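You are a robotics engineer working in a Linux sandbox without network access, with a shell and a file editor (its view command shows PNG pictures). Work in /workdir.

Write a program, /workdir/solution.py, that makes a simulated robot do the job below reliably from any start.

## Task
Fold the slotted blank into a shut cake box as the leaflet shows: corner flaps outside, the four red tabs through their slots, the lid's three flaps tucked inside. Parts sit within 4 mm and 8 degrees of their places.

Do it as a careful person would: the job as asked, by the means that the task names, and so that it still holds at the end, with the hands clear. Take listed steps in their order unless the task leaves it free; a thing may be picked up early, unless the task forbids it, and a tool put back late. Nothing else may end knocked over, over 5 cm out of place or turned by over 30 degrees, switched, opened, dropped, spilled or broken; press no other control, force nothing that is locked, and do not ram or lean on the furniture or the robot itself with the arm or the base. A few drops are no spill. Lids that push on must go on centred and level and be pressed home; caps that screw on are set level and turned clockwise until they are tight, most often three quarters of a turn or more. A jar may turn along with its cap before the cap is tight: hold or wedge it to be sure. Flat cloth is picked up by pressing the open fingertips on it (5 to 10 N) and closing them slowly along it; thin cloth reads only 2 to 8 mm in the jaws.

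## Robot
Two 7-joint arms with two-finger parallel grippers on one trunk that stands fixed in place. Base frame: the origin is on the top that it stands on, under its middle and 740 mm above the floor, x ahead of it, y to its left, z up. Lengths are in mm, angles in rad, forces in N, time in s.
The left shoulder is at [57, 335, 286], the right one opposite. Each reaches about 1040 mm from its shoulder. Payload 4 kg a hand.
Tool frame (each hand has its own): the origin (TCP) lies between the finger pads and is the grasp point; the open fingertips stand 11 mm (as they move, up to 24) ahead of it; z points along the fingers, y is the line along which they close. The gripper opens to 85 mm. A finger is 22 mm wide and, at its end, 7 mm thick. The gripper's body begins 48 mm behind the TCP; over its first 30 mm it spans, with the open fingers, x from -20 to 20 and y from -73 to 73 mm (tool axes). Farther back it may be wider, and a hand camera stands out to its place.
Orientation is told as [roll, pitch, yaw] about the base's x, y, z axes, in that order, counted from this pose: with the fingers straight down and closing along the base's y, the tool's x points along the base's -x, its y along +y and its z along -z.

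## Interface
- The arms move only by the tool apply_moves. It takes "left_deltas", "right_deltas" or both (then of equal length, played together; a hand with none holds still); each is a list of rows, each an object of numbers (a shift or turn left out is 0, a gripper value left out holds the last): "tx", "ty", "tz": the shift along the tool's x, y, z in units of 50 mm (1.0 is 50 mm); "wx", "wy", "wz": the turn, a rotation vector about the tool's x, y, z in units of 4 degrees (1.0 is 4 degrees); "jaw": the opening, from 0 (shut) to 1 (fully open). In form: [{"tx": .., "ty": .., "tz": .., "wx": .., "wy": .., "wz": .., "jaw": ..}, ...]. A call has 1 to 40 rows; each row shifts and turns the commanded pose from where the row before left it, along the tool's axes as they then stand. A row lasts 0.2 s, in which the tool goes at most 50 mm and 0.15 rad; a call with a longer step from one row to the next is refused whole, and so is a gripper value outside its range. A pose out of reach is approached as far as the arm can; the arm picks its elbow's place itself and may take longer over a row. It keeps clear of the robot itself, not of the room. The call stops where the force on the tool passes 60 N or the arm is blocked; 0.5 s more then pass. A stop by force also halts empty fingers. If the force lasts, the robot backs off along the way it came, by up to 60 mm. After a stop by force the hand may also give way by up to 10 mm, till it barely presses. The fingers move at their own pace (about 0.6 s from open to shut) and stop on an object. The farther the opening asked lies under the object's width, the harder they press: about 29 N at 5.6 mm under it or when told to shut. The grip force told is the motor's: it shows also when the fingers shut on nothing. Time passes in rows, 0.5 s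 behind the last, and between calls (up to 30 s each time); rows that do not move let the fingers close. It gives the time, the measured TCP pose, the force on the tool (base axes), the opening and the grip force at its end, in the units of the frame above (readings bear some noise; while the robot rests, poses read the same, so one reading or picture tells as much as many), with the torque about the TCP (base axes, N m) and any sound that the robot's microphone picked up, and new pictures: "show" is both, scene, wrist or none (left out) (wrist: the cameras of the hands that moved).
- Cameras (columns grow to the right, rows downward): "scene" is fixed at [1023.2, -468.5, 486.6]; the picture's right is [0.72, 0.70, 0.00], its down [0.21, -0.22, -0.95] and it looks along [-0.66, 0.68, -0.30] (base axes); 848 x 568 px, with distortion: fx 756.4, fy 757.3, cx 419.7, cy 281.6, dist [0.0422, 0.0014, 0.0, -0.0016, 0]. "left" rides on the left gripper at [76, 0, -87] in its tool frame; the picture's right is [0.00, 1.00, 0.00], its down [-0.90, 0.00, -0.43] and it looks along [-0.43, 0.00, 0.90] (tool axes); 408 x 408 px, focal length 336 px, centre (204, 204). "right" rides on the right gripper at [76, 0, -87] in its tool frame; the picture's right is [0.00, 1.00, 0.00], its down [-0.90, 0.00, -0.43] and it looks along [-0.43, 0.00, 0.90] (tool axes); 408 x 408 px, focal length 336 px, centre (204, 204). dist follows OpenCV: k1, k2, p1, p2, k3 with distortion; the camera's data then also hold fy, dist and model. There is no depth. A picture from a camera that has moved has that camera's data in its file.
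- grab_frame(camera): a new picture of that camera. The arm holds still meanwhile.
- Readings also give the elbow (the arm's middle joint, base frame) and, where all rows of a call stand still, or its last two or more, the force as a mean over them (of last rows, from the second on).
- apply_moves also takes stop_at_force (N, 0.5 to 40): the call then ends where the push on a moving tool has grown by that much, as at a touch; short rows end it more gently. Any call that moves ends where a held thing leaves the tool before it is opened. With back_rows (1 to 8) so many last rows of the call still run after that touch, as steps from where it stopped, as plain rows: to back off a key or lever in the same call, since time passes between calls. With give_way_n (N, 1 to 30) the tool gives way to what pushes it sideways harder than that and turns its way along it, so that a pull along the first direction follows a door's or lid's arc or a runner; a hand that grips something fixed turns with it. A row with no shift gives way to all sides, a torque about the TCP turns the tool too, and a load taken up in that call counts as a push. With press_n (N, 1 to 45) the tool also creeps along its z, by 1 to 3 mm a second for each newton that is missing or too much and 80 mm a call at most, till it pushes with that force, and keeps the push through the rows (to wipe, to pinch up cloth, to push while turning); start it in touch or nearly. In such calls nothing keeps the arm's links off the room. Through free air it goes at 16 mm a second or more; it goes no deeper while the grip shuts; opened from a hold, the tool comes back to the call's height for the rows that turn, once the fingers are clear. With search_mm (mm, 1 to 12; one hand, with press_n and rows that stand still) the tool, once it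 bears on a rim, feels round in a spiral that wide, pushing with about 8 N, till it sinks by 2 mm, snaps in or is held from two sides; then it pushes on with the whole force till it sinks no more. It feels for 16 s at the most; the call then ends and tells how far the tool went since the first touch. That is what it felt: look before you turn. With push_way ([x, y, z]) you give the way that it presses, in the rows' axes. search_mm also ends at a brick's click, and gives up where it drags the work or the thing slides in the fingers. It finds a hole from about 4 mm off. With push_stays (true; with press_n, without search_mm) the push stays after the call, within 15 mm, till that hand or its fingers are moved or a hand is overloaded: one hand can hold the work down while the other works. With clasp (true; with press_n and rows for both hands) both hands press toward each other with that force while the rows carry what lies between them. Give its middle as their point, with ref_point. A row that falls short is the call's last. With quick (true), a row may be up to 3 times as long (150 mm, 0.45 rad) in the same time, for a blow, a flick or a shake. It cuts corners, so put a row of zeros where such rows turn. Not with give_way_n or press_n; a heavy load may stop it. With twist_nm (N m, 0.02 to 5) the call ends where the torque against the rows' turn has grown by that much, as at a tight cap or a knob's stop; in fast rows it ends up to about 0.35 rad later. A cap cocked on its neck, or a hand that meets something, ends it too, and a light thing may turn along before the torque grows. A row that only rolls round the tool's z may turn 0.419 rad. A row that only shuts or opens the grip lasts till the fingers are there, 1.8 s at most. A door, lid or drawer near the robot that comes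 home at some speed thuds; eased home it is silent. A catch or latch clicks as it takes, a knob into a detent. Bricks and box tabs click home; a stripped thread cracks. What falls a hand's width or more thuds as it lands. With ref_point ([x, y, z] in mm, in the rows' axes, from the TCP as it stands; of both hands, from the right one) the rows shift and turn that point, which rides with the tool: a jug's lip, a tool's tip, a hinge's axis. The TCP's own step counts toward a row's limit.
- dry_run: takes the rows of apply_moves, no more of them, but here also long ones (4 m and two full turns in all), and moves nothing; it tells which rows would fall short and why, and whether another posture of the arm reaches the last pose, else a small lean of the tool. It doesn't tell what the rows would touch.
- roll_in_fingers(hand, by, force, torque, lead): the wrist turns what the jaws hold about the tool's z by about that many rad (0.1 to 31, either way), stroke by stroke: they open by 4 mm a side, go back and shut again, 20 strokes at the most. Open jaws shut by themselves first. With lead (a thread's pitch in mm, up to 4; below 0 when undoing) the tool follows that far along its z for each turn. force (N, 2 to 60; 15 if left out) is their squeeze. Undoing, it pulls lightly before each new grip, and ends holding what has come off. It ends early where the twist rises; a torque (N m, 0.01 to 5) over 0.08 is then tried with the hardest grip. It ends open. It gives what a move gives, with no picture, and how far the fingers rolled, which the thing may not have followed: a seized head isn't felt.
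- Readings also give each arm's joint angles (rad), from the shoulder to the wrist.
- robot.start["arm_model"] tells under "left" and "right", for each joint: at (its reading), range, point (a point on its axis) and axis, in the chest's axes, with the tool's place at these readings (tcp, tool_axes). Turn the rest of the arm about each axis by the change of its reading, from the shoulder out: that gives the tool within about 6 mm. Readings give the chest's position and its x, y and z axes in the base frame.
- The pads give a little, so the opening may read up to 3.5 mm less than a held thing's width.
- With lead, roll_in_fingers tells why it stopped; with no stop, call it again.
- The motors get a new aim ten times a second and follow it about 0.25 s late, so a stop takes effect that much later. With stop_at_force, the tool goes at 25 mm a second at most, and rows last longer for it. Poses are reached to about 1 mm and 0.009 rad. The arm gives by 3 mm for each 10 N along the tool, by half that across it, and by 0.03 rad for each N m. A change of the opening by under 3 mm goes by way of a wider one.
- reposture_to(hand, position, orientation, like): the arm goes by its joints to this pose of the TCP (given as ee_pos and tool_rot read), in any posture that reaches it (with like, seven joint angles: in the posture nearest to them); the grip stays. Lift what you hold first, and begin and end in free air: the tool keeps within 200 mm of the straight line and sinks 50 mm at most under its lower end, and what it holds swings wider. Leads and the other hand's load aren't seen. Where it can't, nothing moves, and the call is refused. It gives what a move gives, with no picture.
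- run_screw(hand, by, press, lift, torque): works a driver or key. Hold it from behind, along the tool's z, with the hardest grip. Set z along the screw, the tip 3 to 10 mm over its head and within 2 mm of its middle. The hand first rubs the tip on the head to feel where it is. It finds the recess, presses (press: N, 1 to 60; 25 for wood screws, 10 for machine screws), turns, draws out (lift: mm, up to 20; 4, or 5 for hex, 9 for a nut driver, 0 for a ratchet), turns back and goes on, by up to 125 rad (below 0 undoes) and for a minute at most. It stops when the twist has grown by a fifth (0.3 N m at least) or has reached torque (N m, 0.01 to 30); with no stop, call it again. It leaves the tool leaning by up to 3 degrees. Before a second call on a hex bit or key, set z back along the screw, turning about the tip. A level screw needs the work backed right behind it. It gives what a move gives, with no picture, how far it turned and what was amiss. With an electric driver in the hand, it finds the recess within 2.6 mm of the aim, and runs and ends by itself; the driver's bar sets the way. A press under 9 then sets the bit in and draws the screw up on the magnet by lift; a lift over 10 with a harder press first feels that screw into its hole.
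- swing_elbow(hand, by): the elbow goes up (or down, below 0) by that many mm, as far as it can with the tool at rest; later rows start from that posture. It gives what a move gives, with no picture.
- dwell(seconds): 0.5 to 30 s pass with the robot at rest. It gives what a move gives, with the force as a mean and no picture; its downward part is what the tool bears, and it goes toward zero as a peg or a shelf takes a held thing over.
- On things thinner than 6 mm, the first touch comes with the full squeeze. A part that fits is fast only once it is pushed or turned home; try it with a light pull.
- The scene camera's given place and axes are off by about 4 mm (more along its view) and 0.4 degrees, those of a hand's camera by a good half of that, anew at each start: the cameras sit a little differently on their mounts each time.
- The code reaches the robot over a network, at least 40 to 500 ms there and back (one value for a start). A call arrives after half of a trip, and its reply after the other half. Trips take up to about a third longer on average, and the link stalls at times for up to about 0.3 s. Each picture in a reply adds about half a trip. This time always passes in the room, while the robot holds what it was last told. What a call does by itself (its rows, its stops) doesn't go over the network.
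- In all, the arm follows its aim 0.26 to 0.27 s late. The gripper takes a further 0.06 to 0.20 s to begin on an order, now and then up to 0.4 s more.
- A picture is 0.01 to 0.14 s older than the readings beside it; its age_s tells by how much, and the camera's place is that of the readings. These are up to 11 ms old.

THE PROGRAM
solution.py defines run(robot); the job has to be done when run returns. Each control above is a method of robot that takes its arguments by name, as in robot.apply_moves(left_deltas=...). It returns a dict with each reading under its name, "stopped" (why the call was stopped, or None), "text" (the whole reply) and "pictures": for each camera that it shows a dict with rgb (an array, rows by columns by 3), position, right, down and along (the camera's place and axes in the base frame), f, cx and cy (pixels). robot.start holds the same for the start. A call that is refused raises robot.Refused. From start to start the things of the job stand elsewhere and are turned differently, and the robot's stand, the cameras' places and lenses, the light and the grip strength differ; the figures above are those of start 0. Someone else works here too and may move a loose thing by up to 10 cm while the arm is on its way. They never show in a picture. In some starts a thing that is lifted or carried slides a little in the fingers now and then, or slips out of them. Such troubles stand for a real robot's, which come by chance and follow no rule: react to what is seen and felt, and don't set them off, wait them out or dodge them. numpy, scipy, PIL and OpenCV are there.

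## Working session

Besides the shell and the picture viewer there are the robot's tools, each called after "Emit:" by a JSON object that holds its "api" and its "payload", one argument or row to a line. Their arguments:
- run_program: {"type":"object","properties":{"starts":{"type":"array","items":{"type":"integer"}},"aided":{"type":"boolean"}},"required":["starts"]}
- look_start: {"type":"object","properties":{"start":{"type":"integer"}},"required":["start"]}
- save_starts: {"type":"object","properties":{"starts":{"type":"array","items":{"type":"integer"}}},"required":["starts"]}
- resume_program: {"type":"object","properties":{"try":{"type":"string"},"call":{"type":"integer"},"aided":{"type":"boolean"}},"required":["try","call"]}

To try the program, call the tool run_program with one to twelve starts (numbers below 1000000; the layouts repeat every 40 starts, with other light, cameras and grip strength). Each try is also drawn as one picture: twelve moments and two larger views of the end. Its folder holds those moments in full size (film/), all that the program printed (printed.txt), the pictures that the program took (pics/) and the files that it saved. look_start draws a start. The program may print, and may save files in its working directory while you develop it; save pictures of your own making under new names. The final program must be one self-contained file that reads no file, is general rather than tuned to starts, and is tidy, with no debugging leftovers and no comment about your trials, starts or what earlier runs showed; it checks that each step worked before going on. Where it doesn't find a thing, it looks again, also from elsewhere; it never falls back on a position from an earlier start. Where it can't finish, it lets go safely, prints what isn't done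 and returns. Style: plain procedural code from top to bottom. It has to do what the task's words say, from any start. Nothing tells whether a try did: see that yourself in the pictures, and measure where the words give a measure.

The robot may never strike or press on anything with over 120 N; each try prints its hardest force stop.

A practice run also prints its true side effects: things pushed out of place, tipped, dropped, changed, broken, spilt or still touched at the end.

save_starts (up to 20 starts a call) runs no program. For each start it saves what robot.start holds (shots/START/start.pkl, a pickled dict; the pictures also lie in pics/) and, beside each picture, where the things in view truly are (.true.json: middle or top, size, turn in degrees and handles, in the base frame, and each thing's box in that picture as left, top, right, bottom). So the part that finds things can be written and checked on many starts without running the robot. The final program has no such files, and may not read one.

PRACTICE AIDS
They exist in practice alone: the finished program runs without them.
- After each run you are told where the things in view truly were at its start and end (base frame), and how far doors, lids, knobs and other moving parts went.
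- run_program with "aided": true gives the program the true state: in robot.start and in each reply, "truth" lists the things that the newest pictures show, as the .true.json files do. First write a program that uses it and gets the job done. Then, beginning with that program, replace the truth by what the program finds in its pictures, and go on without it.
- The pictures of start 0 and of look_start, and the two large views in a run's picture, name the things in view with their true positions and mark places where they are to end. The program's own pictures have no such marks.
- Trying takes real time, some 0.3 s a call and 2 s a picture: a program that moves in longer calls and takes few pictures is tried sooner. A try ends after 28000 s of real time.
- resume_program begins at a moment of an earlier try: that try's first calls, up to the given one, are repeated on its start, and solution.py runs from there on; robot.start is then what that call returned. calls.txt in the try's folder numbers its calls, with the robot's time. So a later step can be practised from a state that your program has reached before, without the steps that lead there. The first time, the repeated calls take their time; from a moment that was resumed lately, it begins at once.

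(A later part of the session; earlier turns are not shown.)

```bash
cd /workdir; ls; ls src; wc -l src/*.py; cat src/mk.py
```

```text
mk.sh
pics
runs
shots
solution.py
src
start0
work
a_geo.py
b_arm.py
c_room.py
d_move.py
dev_fake.py
dev_log.py
dev_room.py
dev_truth.py
e_ways.py
f1.txt
f_jobs.py
g_plan.py
h_card.py
h_eye.py
h_look.py
h_room.py
i_run.py
mk.py
t1.py
t2.py
t3.py
t_eye.py
t_load.py
t_plan.py
t_tip.py
x1.py
x2.py
x_bench.py
   139 src/a_geo.py
   134 src/b_arm.py
    54 src/c_room.py
   178 src/d_move.py
    61 src/dev_fake.py
    65 src/dev_log.py
    12 src/dev_room.py
    90 src/dev_truth.py
   253 src/e_ways.py
   126 src/f_jobs.py
   225 src/g_plan.py
   153 src/h_card.py
    70 src/h_eye.py
    21 src/h_look.py
    31 src/h_room.py
   156 src/i_run.py
    15 src/mk.py
    13 src/t1.py
    11 src/t2.py
    29 src/t3.py
    20 src/t_eye.py
    10 src/t_load.py
    15 src/t_plan.py
    24 src/t_tip.py
    57 src/x1.py
    29 src/x2.py
    36 src/x_bench.py
  2027 total
"""mk.py [truth] [quiet] [start=N] [resume=runs/dir:call] [extra=file]  -> ../solution.py"""
import sys,os,base64,re
os.chdir('/workdir/src');A=dict((a.split('=')+[1])[:2] for a in sys.argv[1:])
parts='a_geo b_arm c_room d_move e_ways f_jobs g_plan'.split()+['h_look']+(['dev_room','dev_truth'] if 'truth' in A else ['h_see'])+['i_run']
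text=''.join(open(p+'.py').read() for p in parts)
if 'final' in A:
    text=re.sub(r'(?m)^ *(note|note_\w+|checkpoint)\(.*\n','',text)
else:
    res=None
    if 'resume' in A:
        d,c=A['resume'].split(':');res=(int(c),base64.b64encode(open(f'../runs/{d}/state_{int(c):03d}.z','rb').read()).decode())
    text+=f"\nLOUD = {'quiet' not in A}\nSTART = {A.get('start',19)}\nRESUME = {res!r}\n"
    if 'extra' in A: text+=open(A['extra']).read()
    text+=open('dev_log.py').read()
compile(text,'s','exec');open('../solution.py','w').write(text);print(len(text.split('\n')),'lines');os.system('date')
```

```bash
cd /workdir/src; cat a_geo.py b_arm.py c_room.py
```

```text
"""Folds the slotted blank into a shut cake box, following the leaflet.

Lengths are in mm and card angles in degrees. Poses are 4 x 4 matrices. The blank's own
frame lies on the table under the middle of its base, x to the right and y toward the lid.
"""
import itertools

import cv2
import numpy as np
from scipy import ndimage
from scipy.spatial.transform import Rotation

X, Y, Z = np.eye(3)
HANDS = ('left', 'right')
OTHER = {'left': 'right', 'right': 'left'}
SIDES = {'left': -1, 'right': 1}


# ---------------------------------------------------------------- geometry

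def unit(v):
    v = np.asarray(v, float)
    return v / np.maximum(np.linalg.norm(v, axis=-1, keepdims=True), 1e-12)


def turn(axis, degrees):
    return Rotation.from_rotvec(np.radians(degrees) * unit(axis)).as_matrix()


def pose(position, axes=np.eye(3)):
    matrix = np.eye(4)
    matrix[:3, :3], matrix[:3, 3] = axes, position
    return matrix


def moved(matrix, points):
    return np.asarray(points, float) @ np.swapaxes(matrix[..., :3, :3], -1, -2) + matrix[..., None, :3, 3]


def on_table(places):
    """The poses of places (x, y, yaw in degrees) on the table."""
    places = np.asarray(places, float)
    poses = np.tile(np.eye(4), (*places.shape[:-1], 1, 1))
    cosine, sine = np.cos(np.radians(places[..., 2])), np.sin(np.radians(places[..., 2]))
    poses[..., 0, 0], poses[..., 0, 1], poses[..., 1, 0], poses[..., 1, 1] = cosine, -sine, sine, cosine
    poses[..., :2, 3] = places[..., :2]
    return poses


def place_of(ground):
    return np.array([*ground[:2, 3], np.degrees(np.arctan2(ground[1, 0], ground[0, 0]))])


def axes_from(z, x):
    z = unit(z)
    x = unit(x - z * (x @ z))
    return np.column_stack([x, np.cross(z, x), z])


def wrap(degrees):
    return (degrees + 180) % 360 - 180


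def apart(a, b):
    """Distance in mm and angle in rad between two poses."""
    cosine = (np.trace(a[:3, :3].T @ b[:3, :3]) - 1) / 2
    return np.linalg.norm(a[:3, 3] - b[:3, 3]), np.arccos(np.clip(cosine, -1, 1))


def between(a, b, mm, rad):
    """Evenly spaced poses after a, up to and including b."""
    distance, angle = apart(a, b)
    count = int(max(1, np.ceil(distance / mm), np.ceil(angle / rad)))
    shares = np.arange(1, count + 1)[:, None] / count
    spin = Rotation.from_matrix(a[:3, :3].T @ b[:3, :3]).as_rotvec()
    poses = np.tile(np.eye(4), (count, 1, 1))
    poses[:, :3, :3] = a[:3, :3] @ Rotation.from_rotvec(shares * spin).as_matrix()
    poses[:, :3, 3] = a[:3, 3] + shares * (b[:3, 3] - a[:3, 3])
    return list(poses)


# ---------------------------------------------------------------- the blank

# Each panel: its parent, the start of its crease there, the directions along and out from
# the crease, and its outline in those two directions.
PANELS = {'base': (None, (0, 0), (1, 0), (0, 1), [(-69, -61), (69, -61), (69, 61), (-69, 61)])}
PANELS['front wall'] = ('base', (0, -61), (1, 0), (0, -1), [(-71, 0), (71, 0), (71, 66), (-71, 66)])
PANELS['back wall'] = ('base', (0, 61), (1, 0), (0, 1), [(-71, 0), (71, 0), (71, 67), (-71, 67)])
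PANELS['lid'] = ('back wall', (0, 67), (1, 0), (0, 1), [(-66.6, 0), (66.6, 0), (66.6, 120), (-66.6, 120)])
PANELS['tuck flap'] = ('lid', (0, 120), (1, 0), (0, 1), [(-66, 0), (66, 0), (66, 11), (58, 19), (-58, 19), (-66, 11)])
for side, sign in SIDES.items():
    PANELS[f'{side} wall'] = ('base', (69 * sign, 0), (0, 1), (sign, 0), [(-60, 0), (60, 0), (60, 66.3), (-60, 66.3)])
    PANELS[f'{side} dust flap'] = ('lid', (66.6 * sign, 0), (0, 1), (sign, 0), [(2, 0), (116, 0), (62, 60)])
    for end in ('front', 'back'):
        PANELS[f'{end} {side} corner flap'] = (f'{end} wall', (71 * sign, 0), (0, 1), (sign, 0),
                                               [(2, 0), (65.3, 0), (64.3, 17.5), (42, 30), (4.3, 30)])
        PANELS[f'{end} {side} tab'] = (f'{end} {side} corner flap', (0, 30), (1, 0), (0, 1),
                                       [(10.2, 0), (29.2, 0), (29.3, 5), (25.5, 11), (14.2, 11), (10.2, 5)])

# A shape gives every crease's angle, and how far the tray is tipped on to its back wall.
FLAT = {'tipped': 0, 'front wall': 12, 'back wall': 0, 'lid': 0, 'tuck flap': 16}
for side in SIDES:
    FLAT.update({f'{side} wall': 14, f'{side} dust flap': 14})
    for end in ('front', 'back'):
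        FLAT.update({f'{end} {side} corner flap': 10, f'{end} {side} tab': 16})


def panel_frames(shape):
    """Each panel's frame: x along its crease, y out from it, z out of its inner face."""
    frames = {'base': pose([0, 61, 1], turn(X, -shape['tipped'])) @ pose([0, -61, 0])}
    for name, (parent, start, along, out, _) in PANELS.items():
        if parent:
            cosine, sine = np.cos(np.radians(shape[name])), np.sin(np.radians(shape[name]))
            frames[name] = frames[parent] @ np.array([[along[0], out[0] * cosine, -out[0] * sine, start[0]],
                                                      [along[1], out[1] * cosine, -out[1] * sine, start[1]],
                                                      [0, sine, cosine, 0], [0, 0, 0, 1]])
    return frames


def outline_dots(outline, step):
    """Points round an outline and on a coarser grid inside it."""
    corners = np.array(outline, float)
    dots = [np.linspace(a, b, int(np.linalg.norm(b - a) / step) + 1, endpoint=False)
            for a, b in zip(corners, np.roll(corners, -1, 0))]
    low, high = corners.min(0), corners.max(0)
    for dot in itertools.product(*[np.arange(low[i] + 2 * step, high[i] - step, 2 * step) for i in (0, 1)]):
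        if cv2.pointPolygonTest(corners.astype('f4'), dot, False) > 0:
            dots.append([dot])
    return np.pad(np.vstack(dots), ((0, 0), (0, 1)))


DOTS = {name: outline_dots(panel[4], 8) for name, panel in PANELS.items()}


def card_dots(shape, names=tuple(PANELS)):
    frames = panel_frames(shape)
    return np.vstack([moved(frames[name], DOTS[name]) for name in names])


# ---------------------------------------------------------------- the arms

SHOULDER = {'left': np.array([60, 330, 285.7]), 'right': np.array([60, -330, 285.7])}
JOINT_SIGN = {'left': np.array([-1, 1, 1, 1, 1, 1, 1]), 'right': np.array([1, 1, -1, 1, -1, 1, -1])}
UPPER_ARM, FOREARM, WRIST_TO_TCP = 420.8, 314.4, 309.5
JOINT_LOW = np.array([-3.054, -2.199, -3.054, 0.035, -3.054, -2.042, -3.054])
JOINT_HIGH = np.array([3.054, 2.199, 3.054, 2.531, 3.054, 2.042, 3.054])
JOINT_SPARE = np.array([0.1, 0.1, 0.1, 0.035, 0.12, 0.08, 0.12])
TOOL_DOWN = np.diag([-1.0, 1.0, -1.0])
FULLY_OPEN = 85.0

# Balls that cover a hand with shut fingers: x, y, z from the TCP, radius, and the share of
# the opening by which each moves outward.
HAND_BALLS = np.array([
    (0, 1, 13, 12, .5), (0, -1, 13, 12, -.5), (0, 6, -6, 17, .5), (0, -6, -6, 17, -.5),
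    (0, 16, -30, 23, .45), (0, -16, -30, 23, -.45), (0, 38, -62, 26, .12), (0, -38, -62, 26, -.12),
    (0, 0, -85, 40, 0), (-30, 0, -98, 30, 0), (80, 0, -98, 31, 0), (52, 0, -128, 22, 0), (0, 0, -135, 44, 0),
    (52, 24, -178, 28, 0), (52, -24, -178, 28, 0), (0, 0, -185, 46, 0), (0, 0, -240, 47, 0), (0, 0, -305, 56, 0)])
FINGER_BALLS = 8
ARM_RADIUS = 50
RADII = np.r_[HAND_BALLS[:, 3], [ARM_RADIUS] * 8]


def fingertips_ahead(opening):
    return float(np.interp(opening, [0, 20, 42, 64, 85], [24, 23.9, 22.2, 17.8, 10.7]))


def tool_at(tip, axes, opening=0):
    """The tool pose that has the middle of its fingertips at this point."""
    return pose(tip - axes[:, 2] * fingertips_ahead(opening), axes)


def drawn_back(tool, mm):
    return tool @ pose([0, 0, -mm])


def finger_corners(axes, opening=0):
    """The corners of both fingertips, from their middle; the first four are the +y finger's."""
    return np.array([(x, finger * (opening / 2 + y), 0)
                     for finger in (1, -1) for y in (0, 7) for x in (-11, 11)]) @ axes.T


def hand_balls(tools, opening):
    centres = HAND_BALLS[:, :3] + np.outer(HAND_BALLS[:, 4] * opening, Y)
    centres[:6, 2] += fingertips_ahead(opening) - 24
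    return moved(tools, centres)


def arm_balls(hand, tools, elbows, opening):
    """Centres of the balls that cover the hand, the forearm and the upper arm."""
    wrists = tools[..., :3, 3] - WRIST_TO_TCP * tools[..., :3, 2]
    forearm = [elbows + share * (wrists - elbows) for share in (0.8, 0.6, 0.4, 0.2, 0)]
    upper = [elbows + share * (SHOULDER[hand] - elbows) for share in (0.18, 0.36, 0.54)]
    return np.concatenate([hand_balls(tools, opening), np.stack(forearm + upper, -2)], -2)


def gap_between(balls, others):
    """The least gap between two sets of balls (whole arms or only hands)."""
    square = ((balls ** 2).sum(-1)[..., :, None] + (others ** 2).sum(-1)[..., None, :]
              - 2 * balls @ np.swapaxes(others, -1, -2))
    radii = RADII[:balls.shape[-2], None] + RADII[:others.shape[-2]]
    return (np.sqrt(np.maximum(square, 0)) - radii).min((-1, -2))


def gap_to_dots(tools, opening, dots, fingers=True):
    """The least gap between each tool pose's hand and some points, with or without its fingers."""
    local = (dots - tools[..., None, :3, 3]) @ tools[..., :3, :3]
    x, y = np.abs(local[..., 0]), np.abs(local[..., 1]) - opening / 2
    back = fingertips_ahead(opening) - local[..., 2]
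    links = np.minimum(0.8 * (back - 8), 63 - 0.38 * opening)
    gap = np.maximum.reduce([x - 20, 0.8 * (y - links), 40 - back, back - 115, np.minimum(6 - y, 66 - back)])
    if fingers:
        gap = np.minimum(gap, np.maximum.reduce([x - 11, -y, 0.85 * (y - 7 - 0.6 * np.maximum(back - 4, 0)),
                                                 -back, back - 46]))
    for ball in HAND_BALLS[FINGER_BALLS:FINGER_BALLS + 5]:
        gap = np.minimum(gap, np.linalg.norm(local - ball[:3], axis=-1) - ball[3])
    return gap.min(-1)


def zyz_angles(axes):
    return (np.arctan2(axes[..., 1, 2], axes[..., 0, 2]), np.arccos(np.clip(axes[..., 2, 2], -1, 1)),
            np.arctan2(axes[..., 2, 1], -axes[..., 2, 0]))


def elbow_up(hand, tools):
    """Joint angles and elbow places for tool poses, with the elbow at its highest."""
    wrists = tools[..., :3, 3] - WRIST_TO_TCP * tools[..., :3, 2]
    span = np.linalg.norm(wrists - SHOULDER[hand], axis=-1)
    ahead = unit(wrists - SHOULDER[hand])
    up = unit(Z - ahead * ahead[..., 2:])
    rise = np.arccos(np.clip((UPPER_ARM ** 2 + span ** 2 - FOREARM ** 2) / (2 * UPPER_ARM * span), -1, 1))[..., None]
    bend = np.arccos(np.clip((span ** 2 - UPPER_ARM ** 2 - FOREARM ** 2) / (2 * UPPER_ARM * FOREARM), -1, 1))
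    upper, across = ahead * np.cos(rise) + up * np.sin(rise), np.cross(up, ahead)
    elbows = SHOULDER[hand] + UPPER_ARM * upper
    fore = unit(wrists - elbows)
    q1 = np.arctan2(ahead[..., 1], ahead[..., 0])
    q2 = np.arctan2(upper[..., 0] * np.cos(q1) + upper[..., 1] * np.sin(q1), upper[..., 2])
    q5, q6, q7 = zyz_angles(np.stack([np.cross(across, fore), across, fore], -2) @ (tools[..., :3, :3] * [-1, -1, 1]))
    flip = np.abs(q5) > 2.0
    q5, q6, q7 = q5 - flip * np.pi * np.sign(q5), np.where(flip, -q6, q6), q7 - flip * np.pi * np.sign(q7)
    return np.stack([q1, q2, 0 * q1, bend, q5, q6, q7], -1) * JOINT_SIGN[hand], elbows


def forward(hand, joints):
    """The tool pose, the elbow and the Jacobian (m and rad) at these joint angles."""
    frame, point, axes, points = np.eye(3), SHOULDER[hand], [], []
    for index, angle in enumerate(joints * JOINT_SIGN[hand]):
        point = point + frame[:, 2] * {3: UPPER_ARM, 4: FOREARM}.get(index, 0)
        c, s = np.cos(angle), np.sin(angle)
        axes.append(frame[:, 1 if index % 2 else 2] * JOINT_SIGN[hand][index])
        points.append(point)
        frame = frame @ ([[c, 0, s], [0, 1, 0], [-s, 0, c]] if index % 2 else [[c, -s, 0], [s, c, 0], [0, 0, 1]])
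    tcp = point + WRIST_TO_TCP * frame[:, 2]
    jacobian = np.hstack([np.cross(axes, tcp - points) / 1000, axes]).T
    return pose(tcp, frame * [-1, -1, 1]), points[3], jacobian


def joint_step(hand, joints, goal):
    """The smallest change of the joints that brings the tool to a pose close by."""
    tool, _, jacobian = forward(hand, joints)
    spin = goal[:3, :3] @ tool[:3, :3].T
    error = np.r_[(goal[:3, 3] - tool[:3, 3]) / 1000, (spin - spin.T)[[2, 0, 1], [1, 2, 0]] / 2]
    return joints + jacobian.T @ np.linalg.solve(jacobian @ jacobian.T + 1e-6 * np.eye(6), error)


def joint_room(joints):
    """How far the joints are from their stops: under 0 is too near, 1 is ample."""
    return (np.minimum(joints - JOINT_LOW, JOINT_HIGH - joints) / JOINT_SPARE - 1).min(-1) / 1.5


PARK = {hand: pose([325, -260 * SIDES[hand], 320], turn(Y, 24) @ turn(Z, 180 + 7 * SIDES[hand]) @ TOOL_DOWN) for hand in HANDS}
PARKED = {hand: arm_balls(hand, PARK[hand], elbow_up(hand, PARK[hand])[1], 30) for hand in HANDS}


# ---------------------------------------------------------------- the room

CELL = 10.0
GRID_LOW, GRID_SIZE = np.array([-350.0, -750.0, 0.0]), np.array([106, 151, 80])
GRID = GRID_LOW + CELL * np.stack(np.indices(GRID_SIZE, dtype='f4'), -1)
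ROOM = {}


def gap_to_stand(points):
    """Distance to the robot's mast, its foot and the two arm bases."""
    x, y, z = points[..., 0], points[..., 1], points[..., 2]
    foot = np.maximum(np.hypot(x, y) - 55, z - 75)
    plate = np.maximum.reduce([np.abs(x + 20) - 92, np.abs(y) - 32, np.abs(z - 85) - 35])
    pole = np.hypot(x + 0.27 * np.maximum(z - 110, 0), y) - 22
    bases = np.maximum(np.hypot(x - 60, np.abs(y) - 330) - 48, z - 335)
    return np.minimum.reduce([foot, plate, pole, bases])


def depth_map(inside):
    """How far each cell lies inside a region; outside it is negative."""
    cells = ndimage.distance_transform_edt(inside) - ndimage.distance_transform_edt(~inside) + 0.5 - inside
    return (CELL * cells).astype('f4')


def set_room(filled, table):
    """Keeps distance maps for the cells that things fill, for the table's top and for each arm."""
    ROOM['things'], ROOM['table'] = depth_map(~filled), depth_map(table)[..., None]
    for hand in HANDS:
        ROOM[hand] = np.minimum(ROOM['things'], gap_to_stand(GRID))
        for centre, radius in zip(PARKED[OTHER[hand]], RADII):
            ROOM[hand] = np.minimum(ROOM[hand], np.linalg.norm(GRID - centre, axis=-1) - radius)


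def room_map(name, points):
    cells = np.clip(np.rint((points - GRID_LOW) / CELL).astype(int), 0, np.array(ROOM[name].shape) - 1)
    return ROOM[name][cells[..., 0], cells[..., 1], cells[..., 2]]


def air_room(hand, balls):
    """How free an arm's balls are of the room: under 0 is too near, 1 is ample."""
    gaps = room_map(hand, balls) - RADII
    gaps[..., FINGER_BALLS:] = np.minimum(gaps[..., FINGER_BALLS:], balls[..., FINGER_BALLS:, 2] - RADII[FINGER_BALLS:])
    return (gaps.min(-1) - 4) / 25


def card_room(dots, rests, grounds):
    """How free the card is of other things, and how well the table bears it, at these poses."""
    dots = moved(grounds, dots)
    stand = gap_to_stand(dots) - 10
    return np.minimum.reduce([(room_map('things', dots).min(-1) - 4) / 20,
                              (room_map('table', moved(grounds, rests)).min(-1) - 4) / 15,
                              np.where(dots[..., 2] > 22, stand / 15, 1 + stand.clip(-60, 0) / 80).min(-1)])
```

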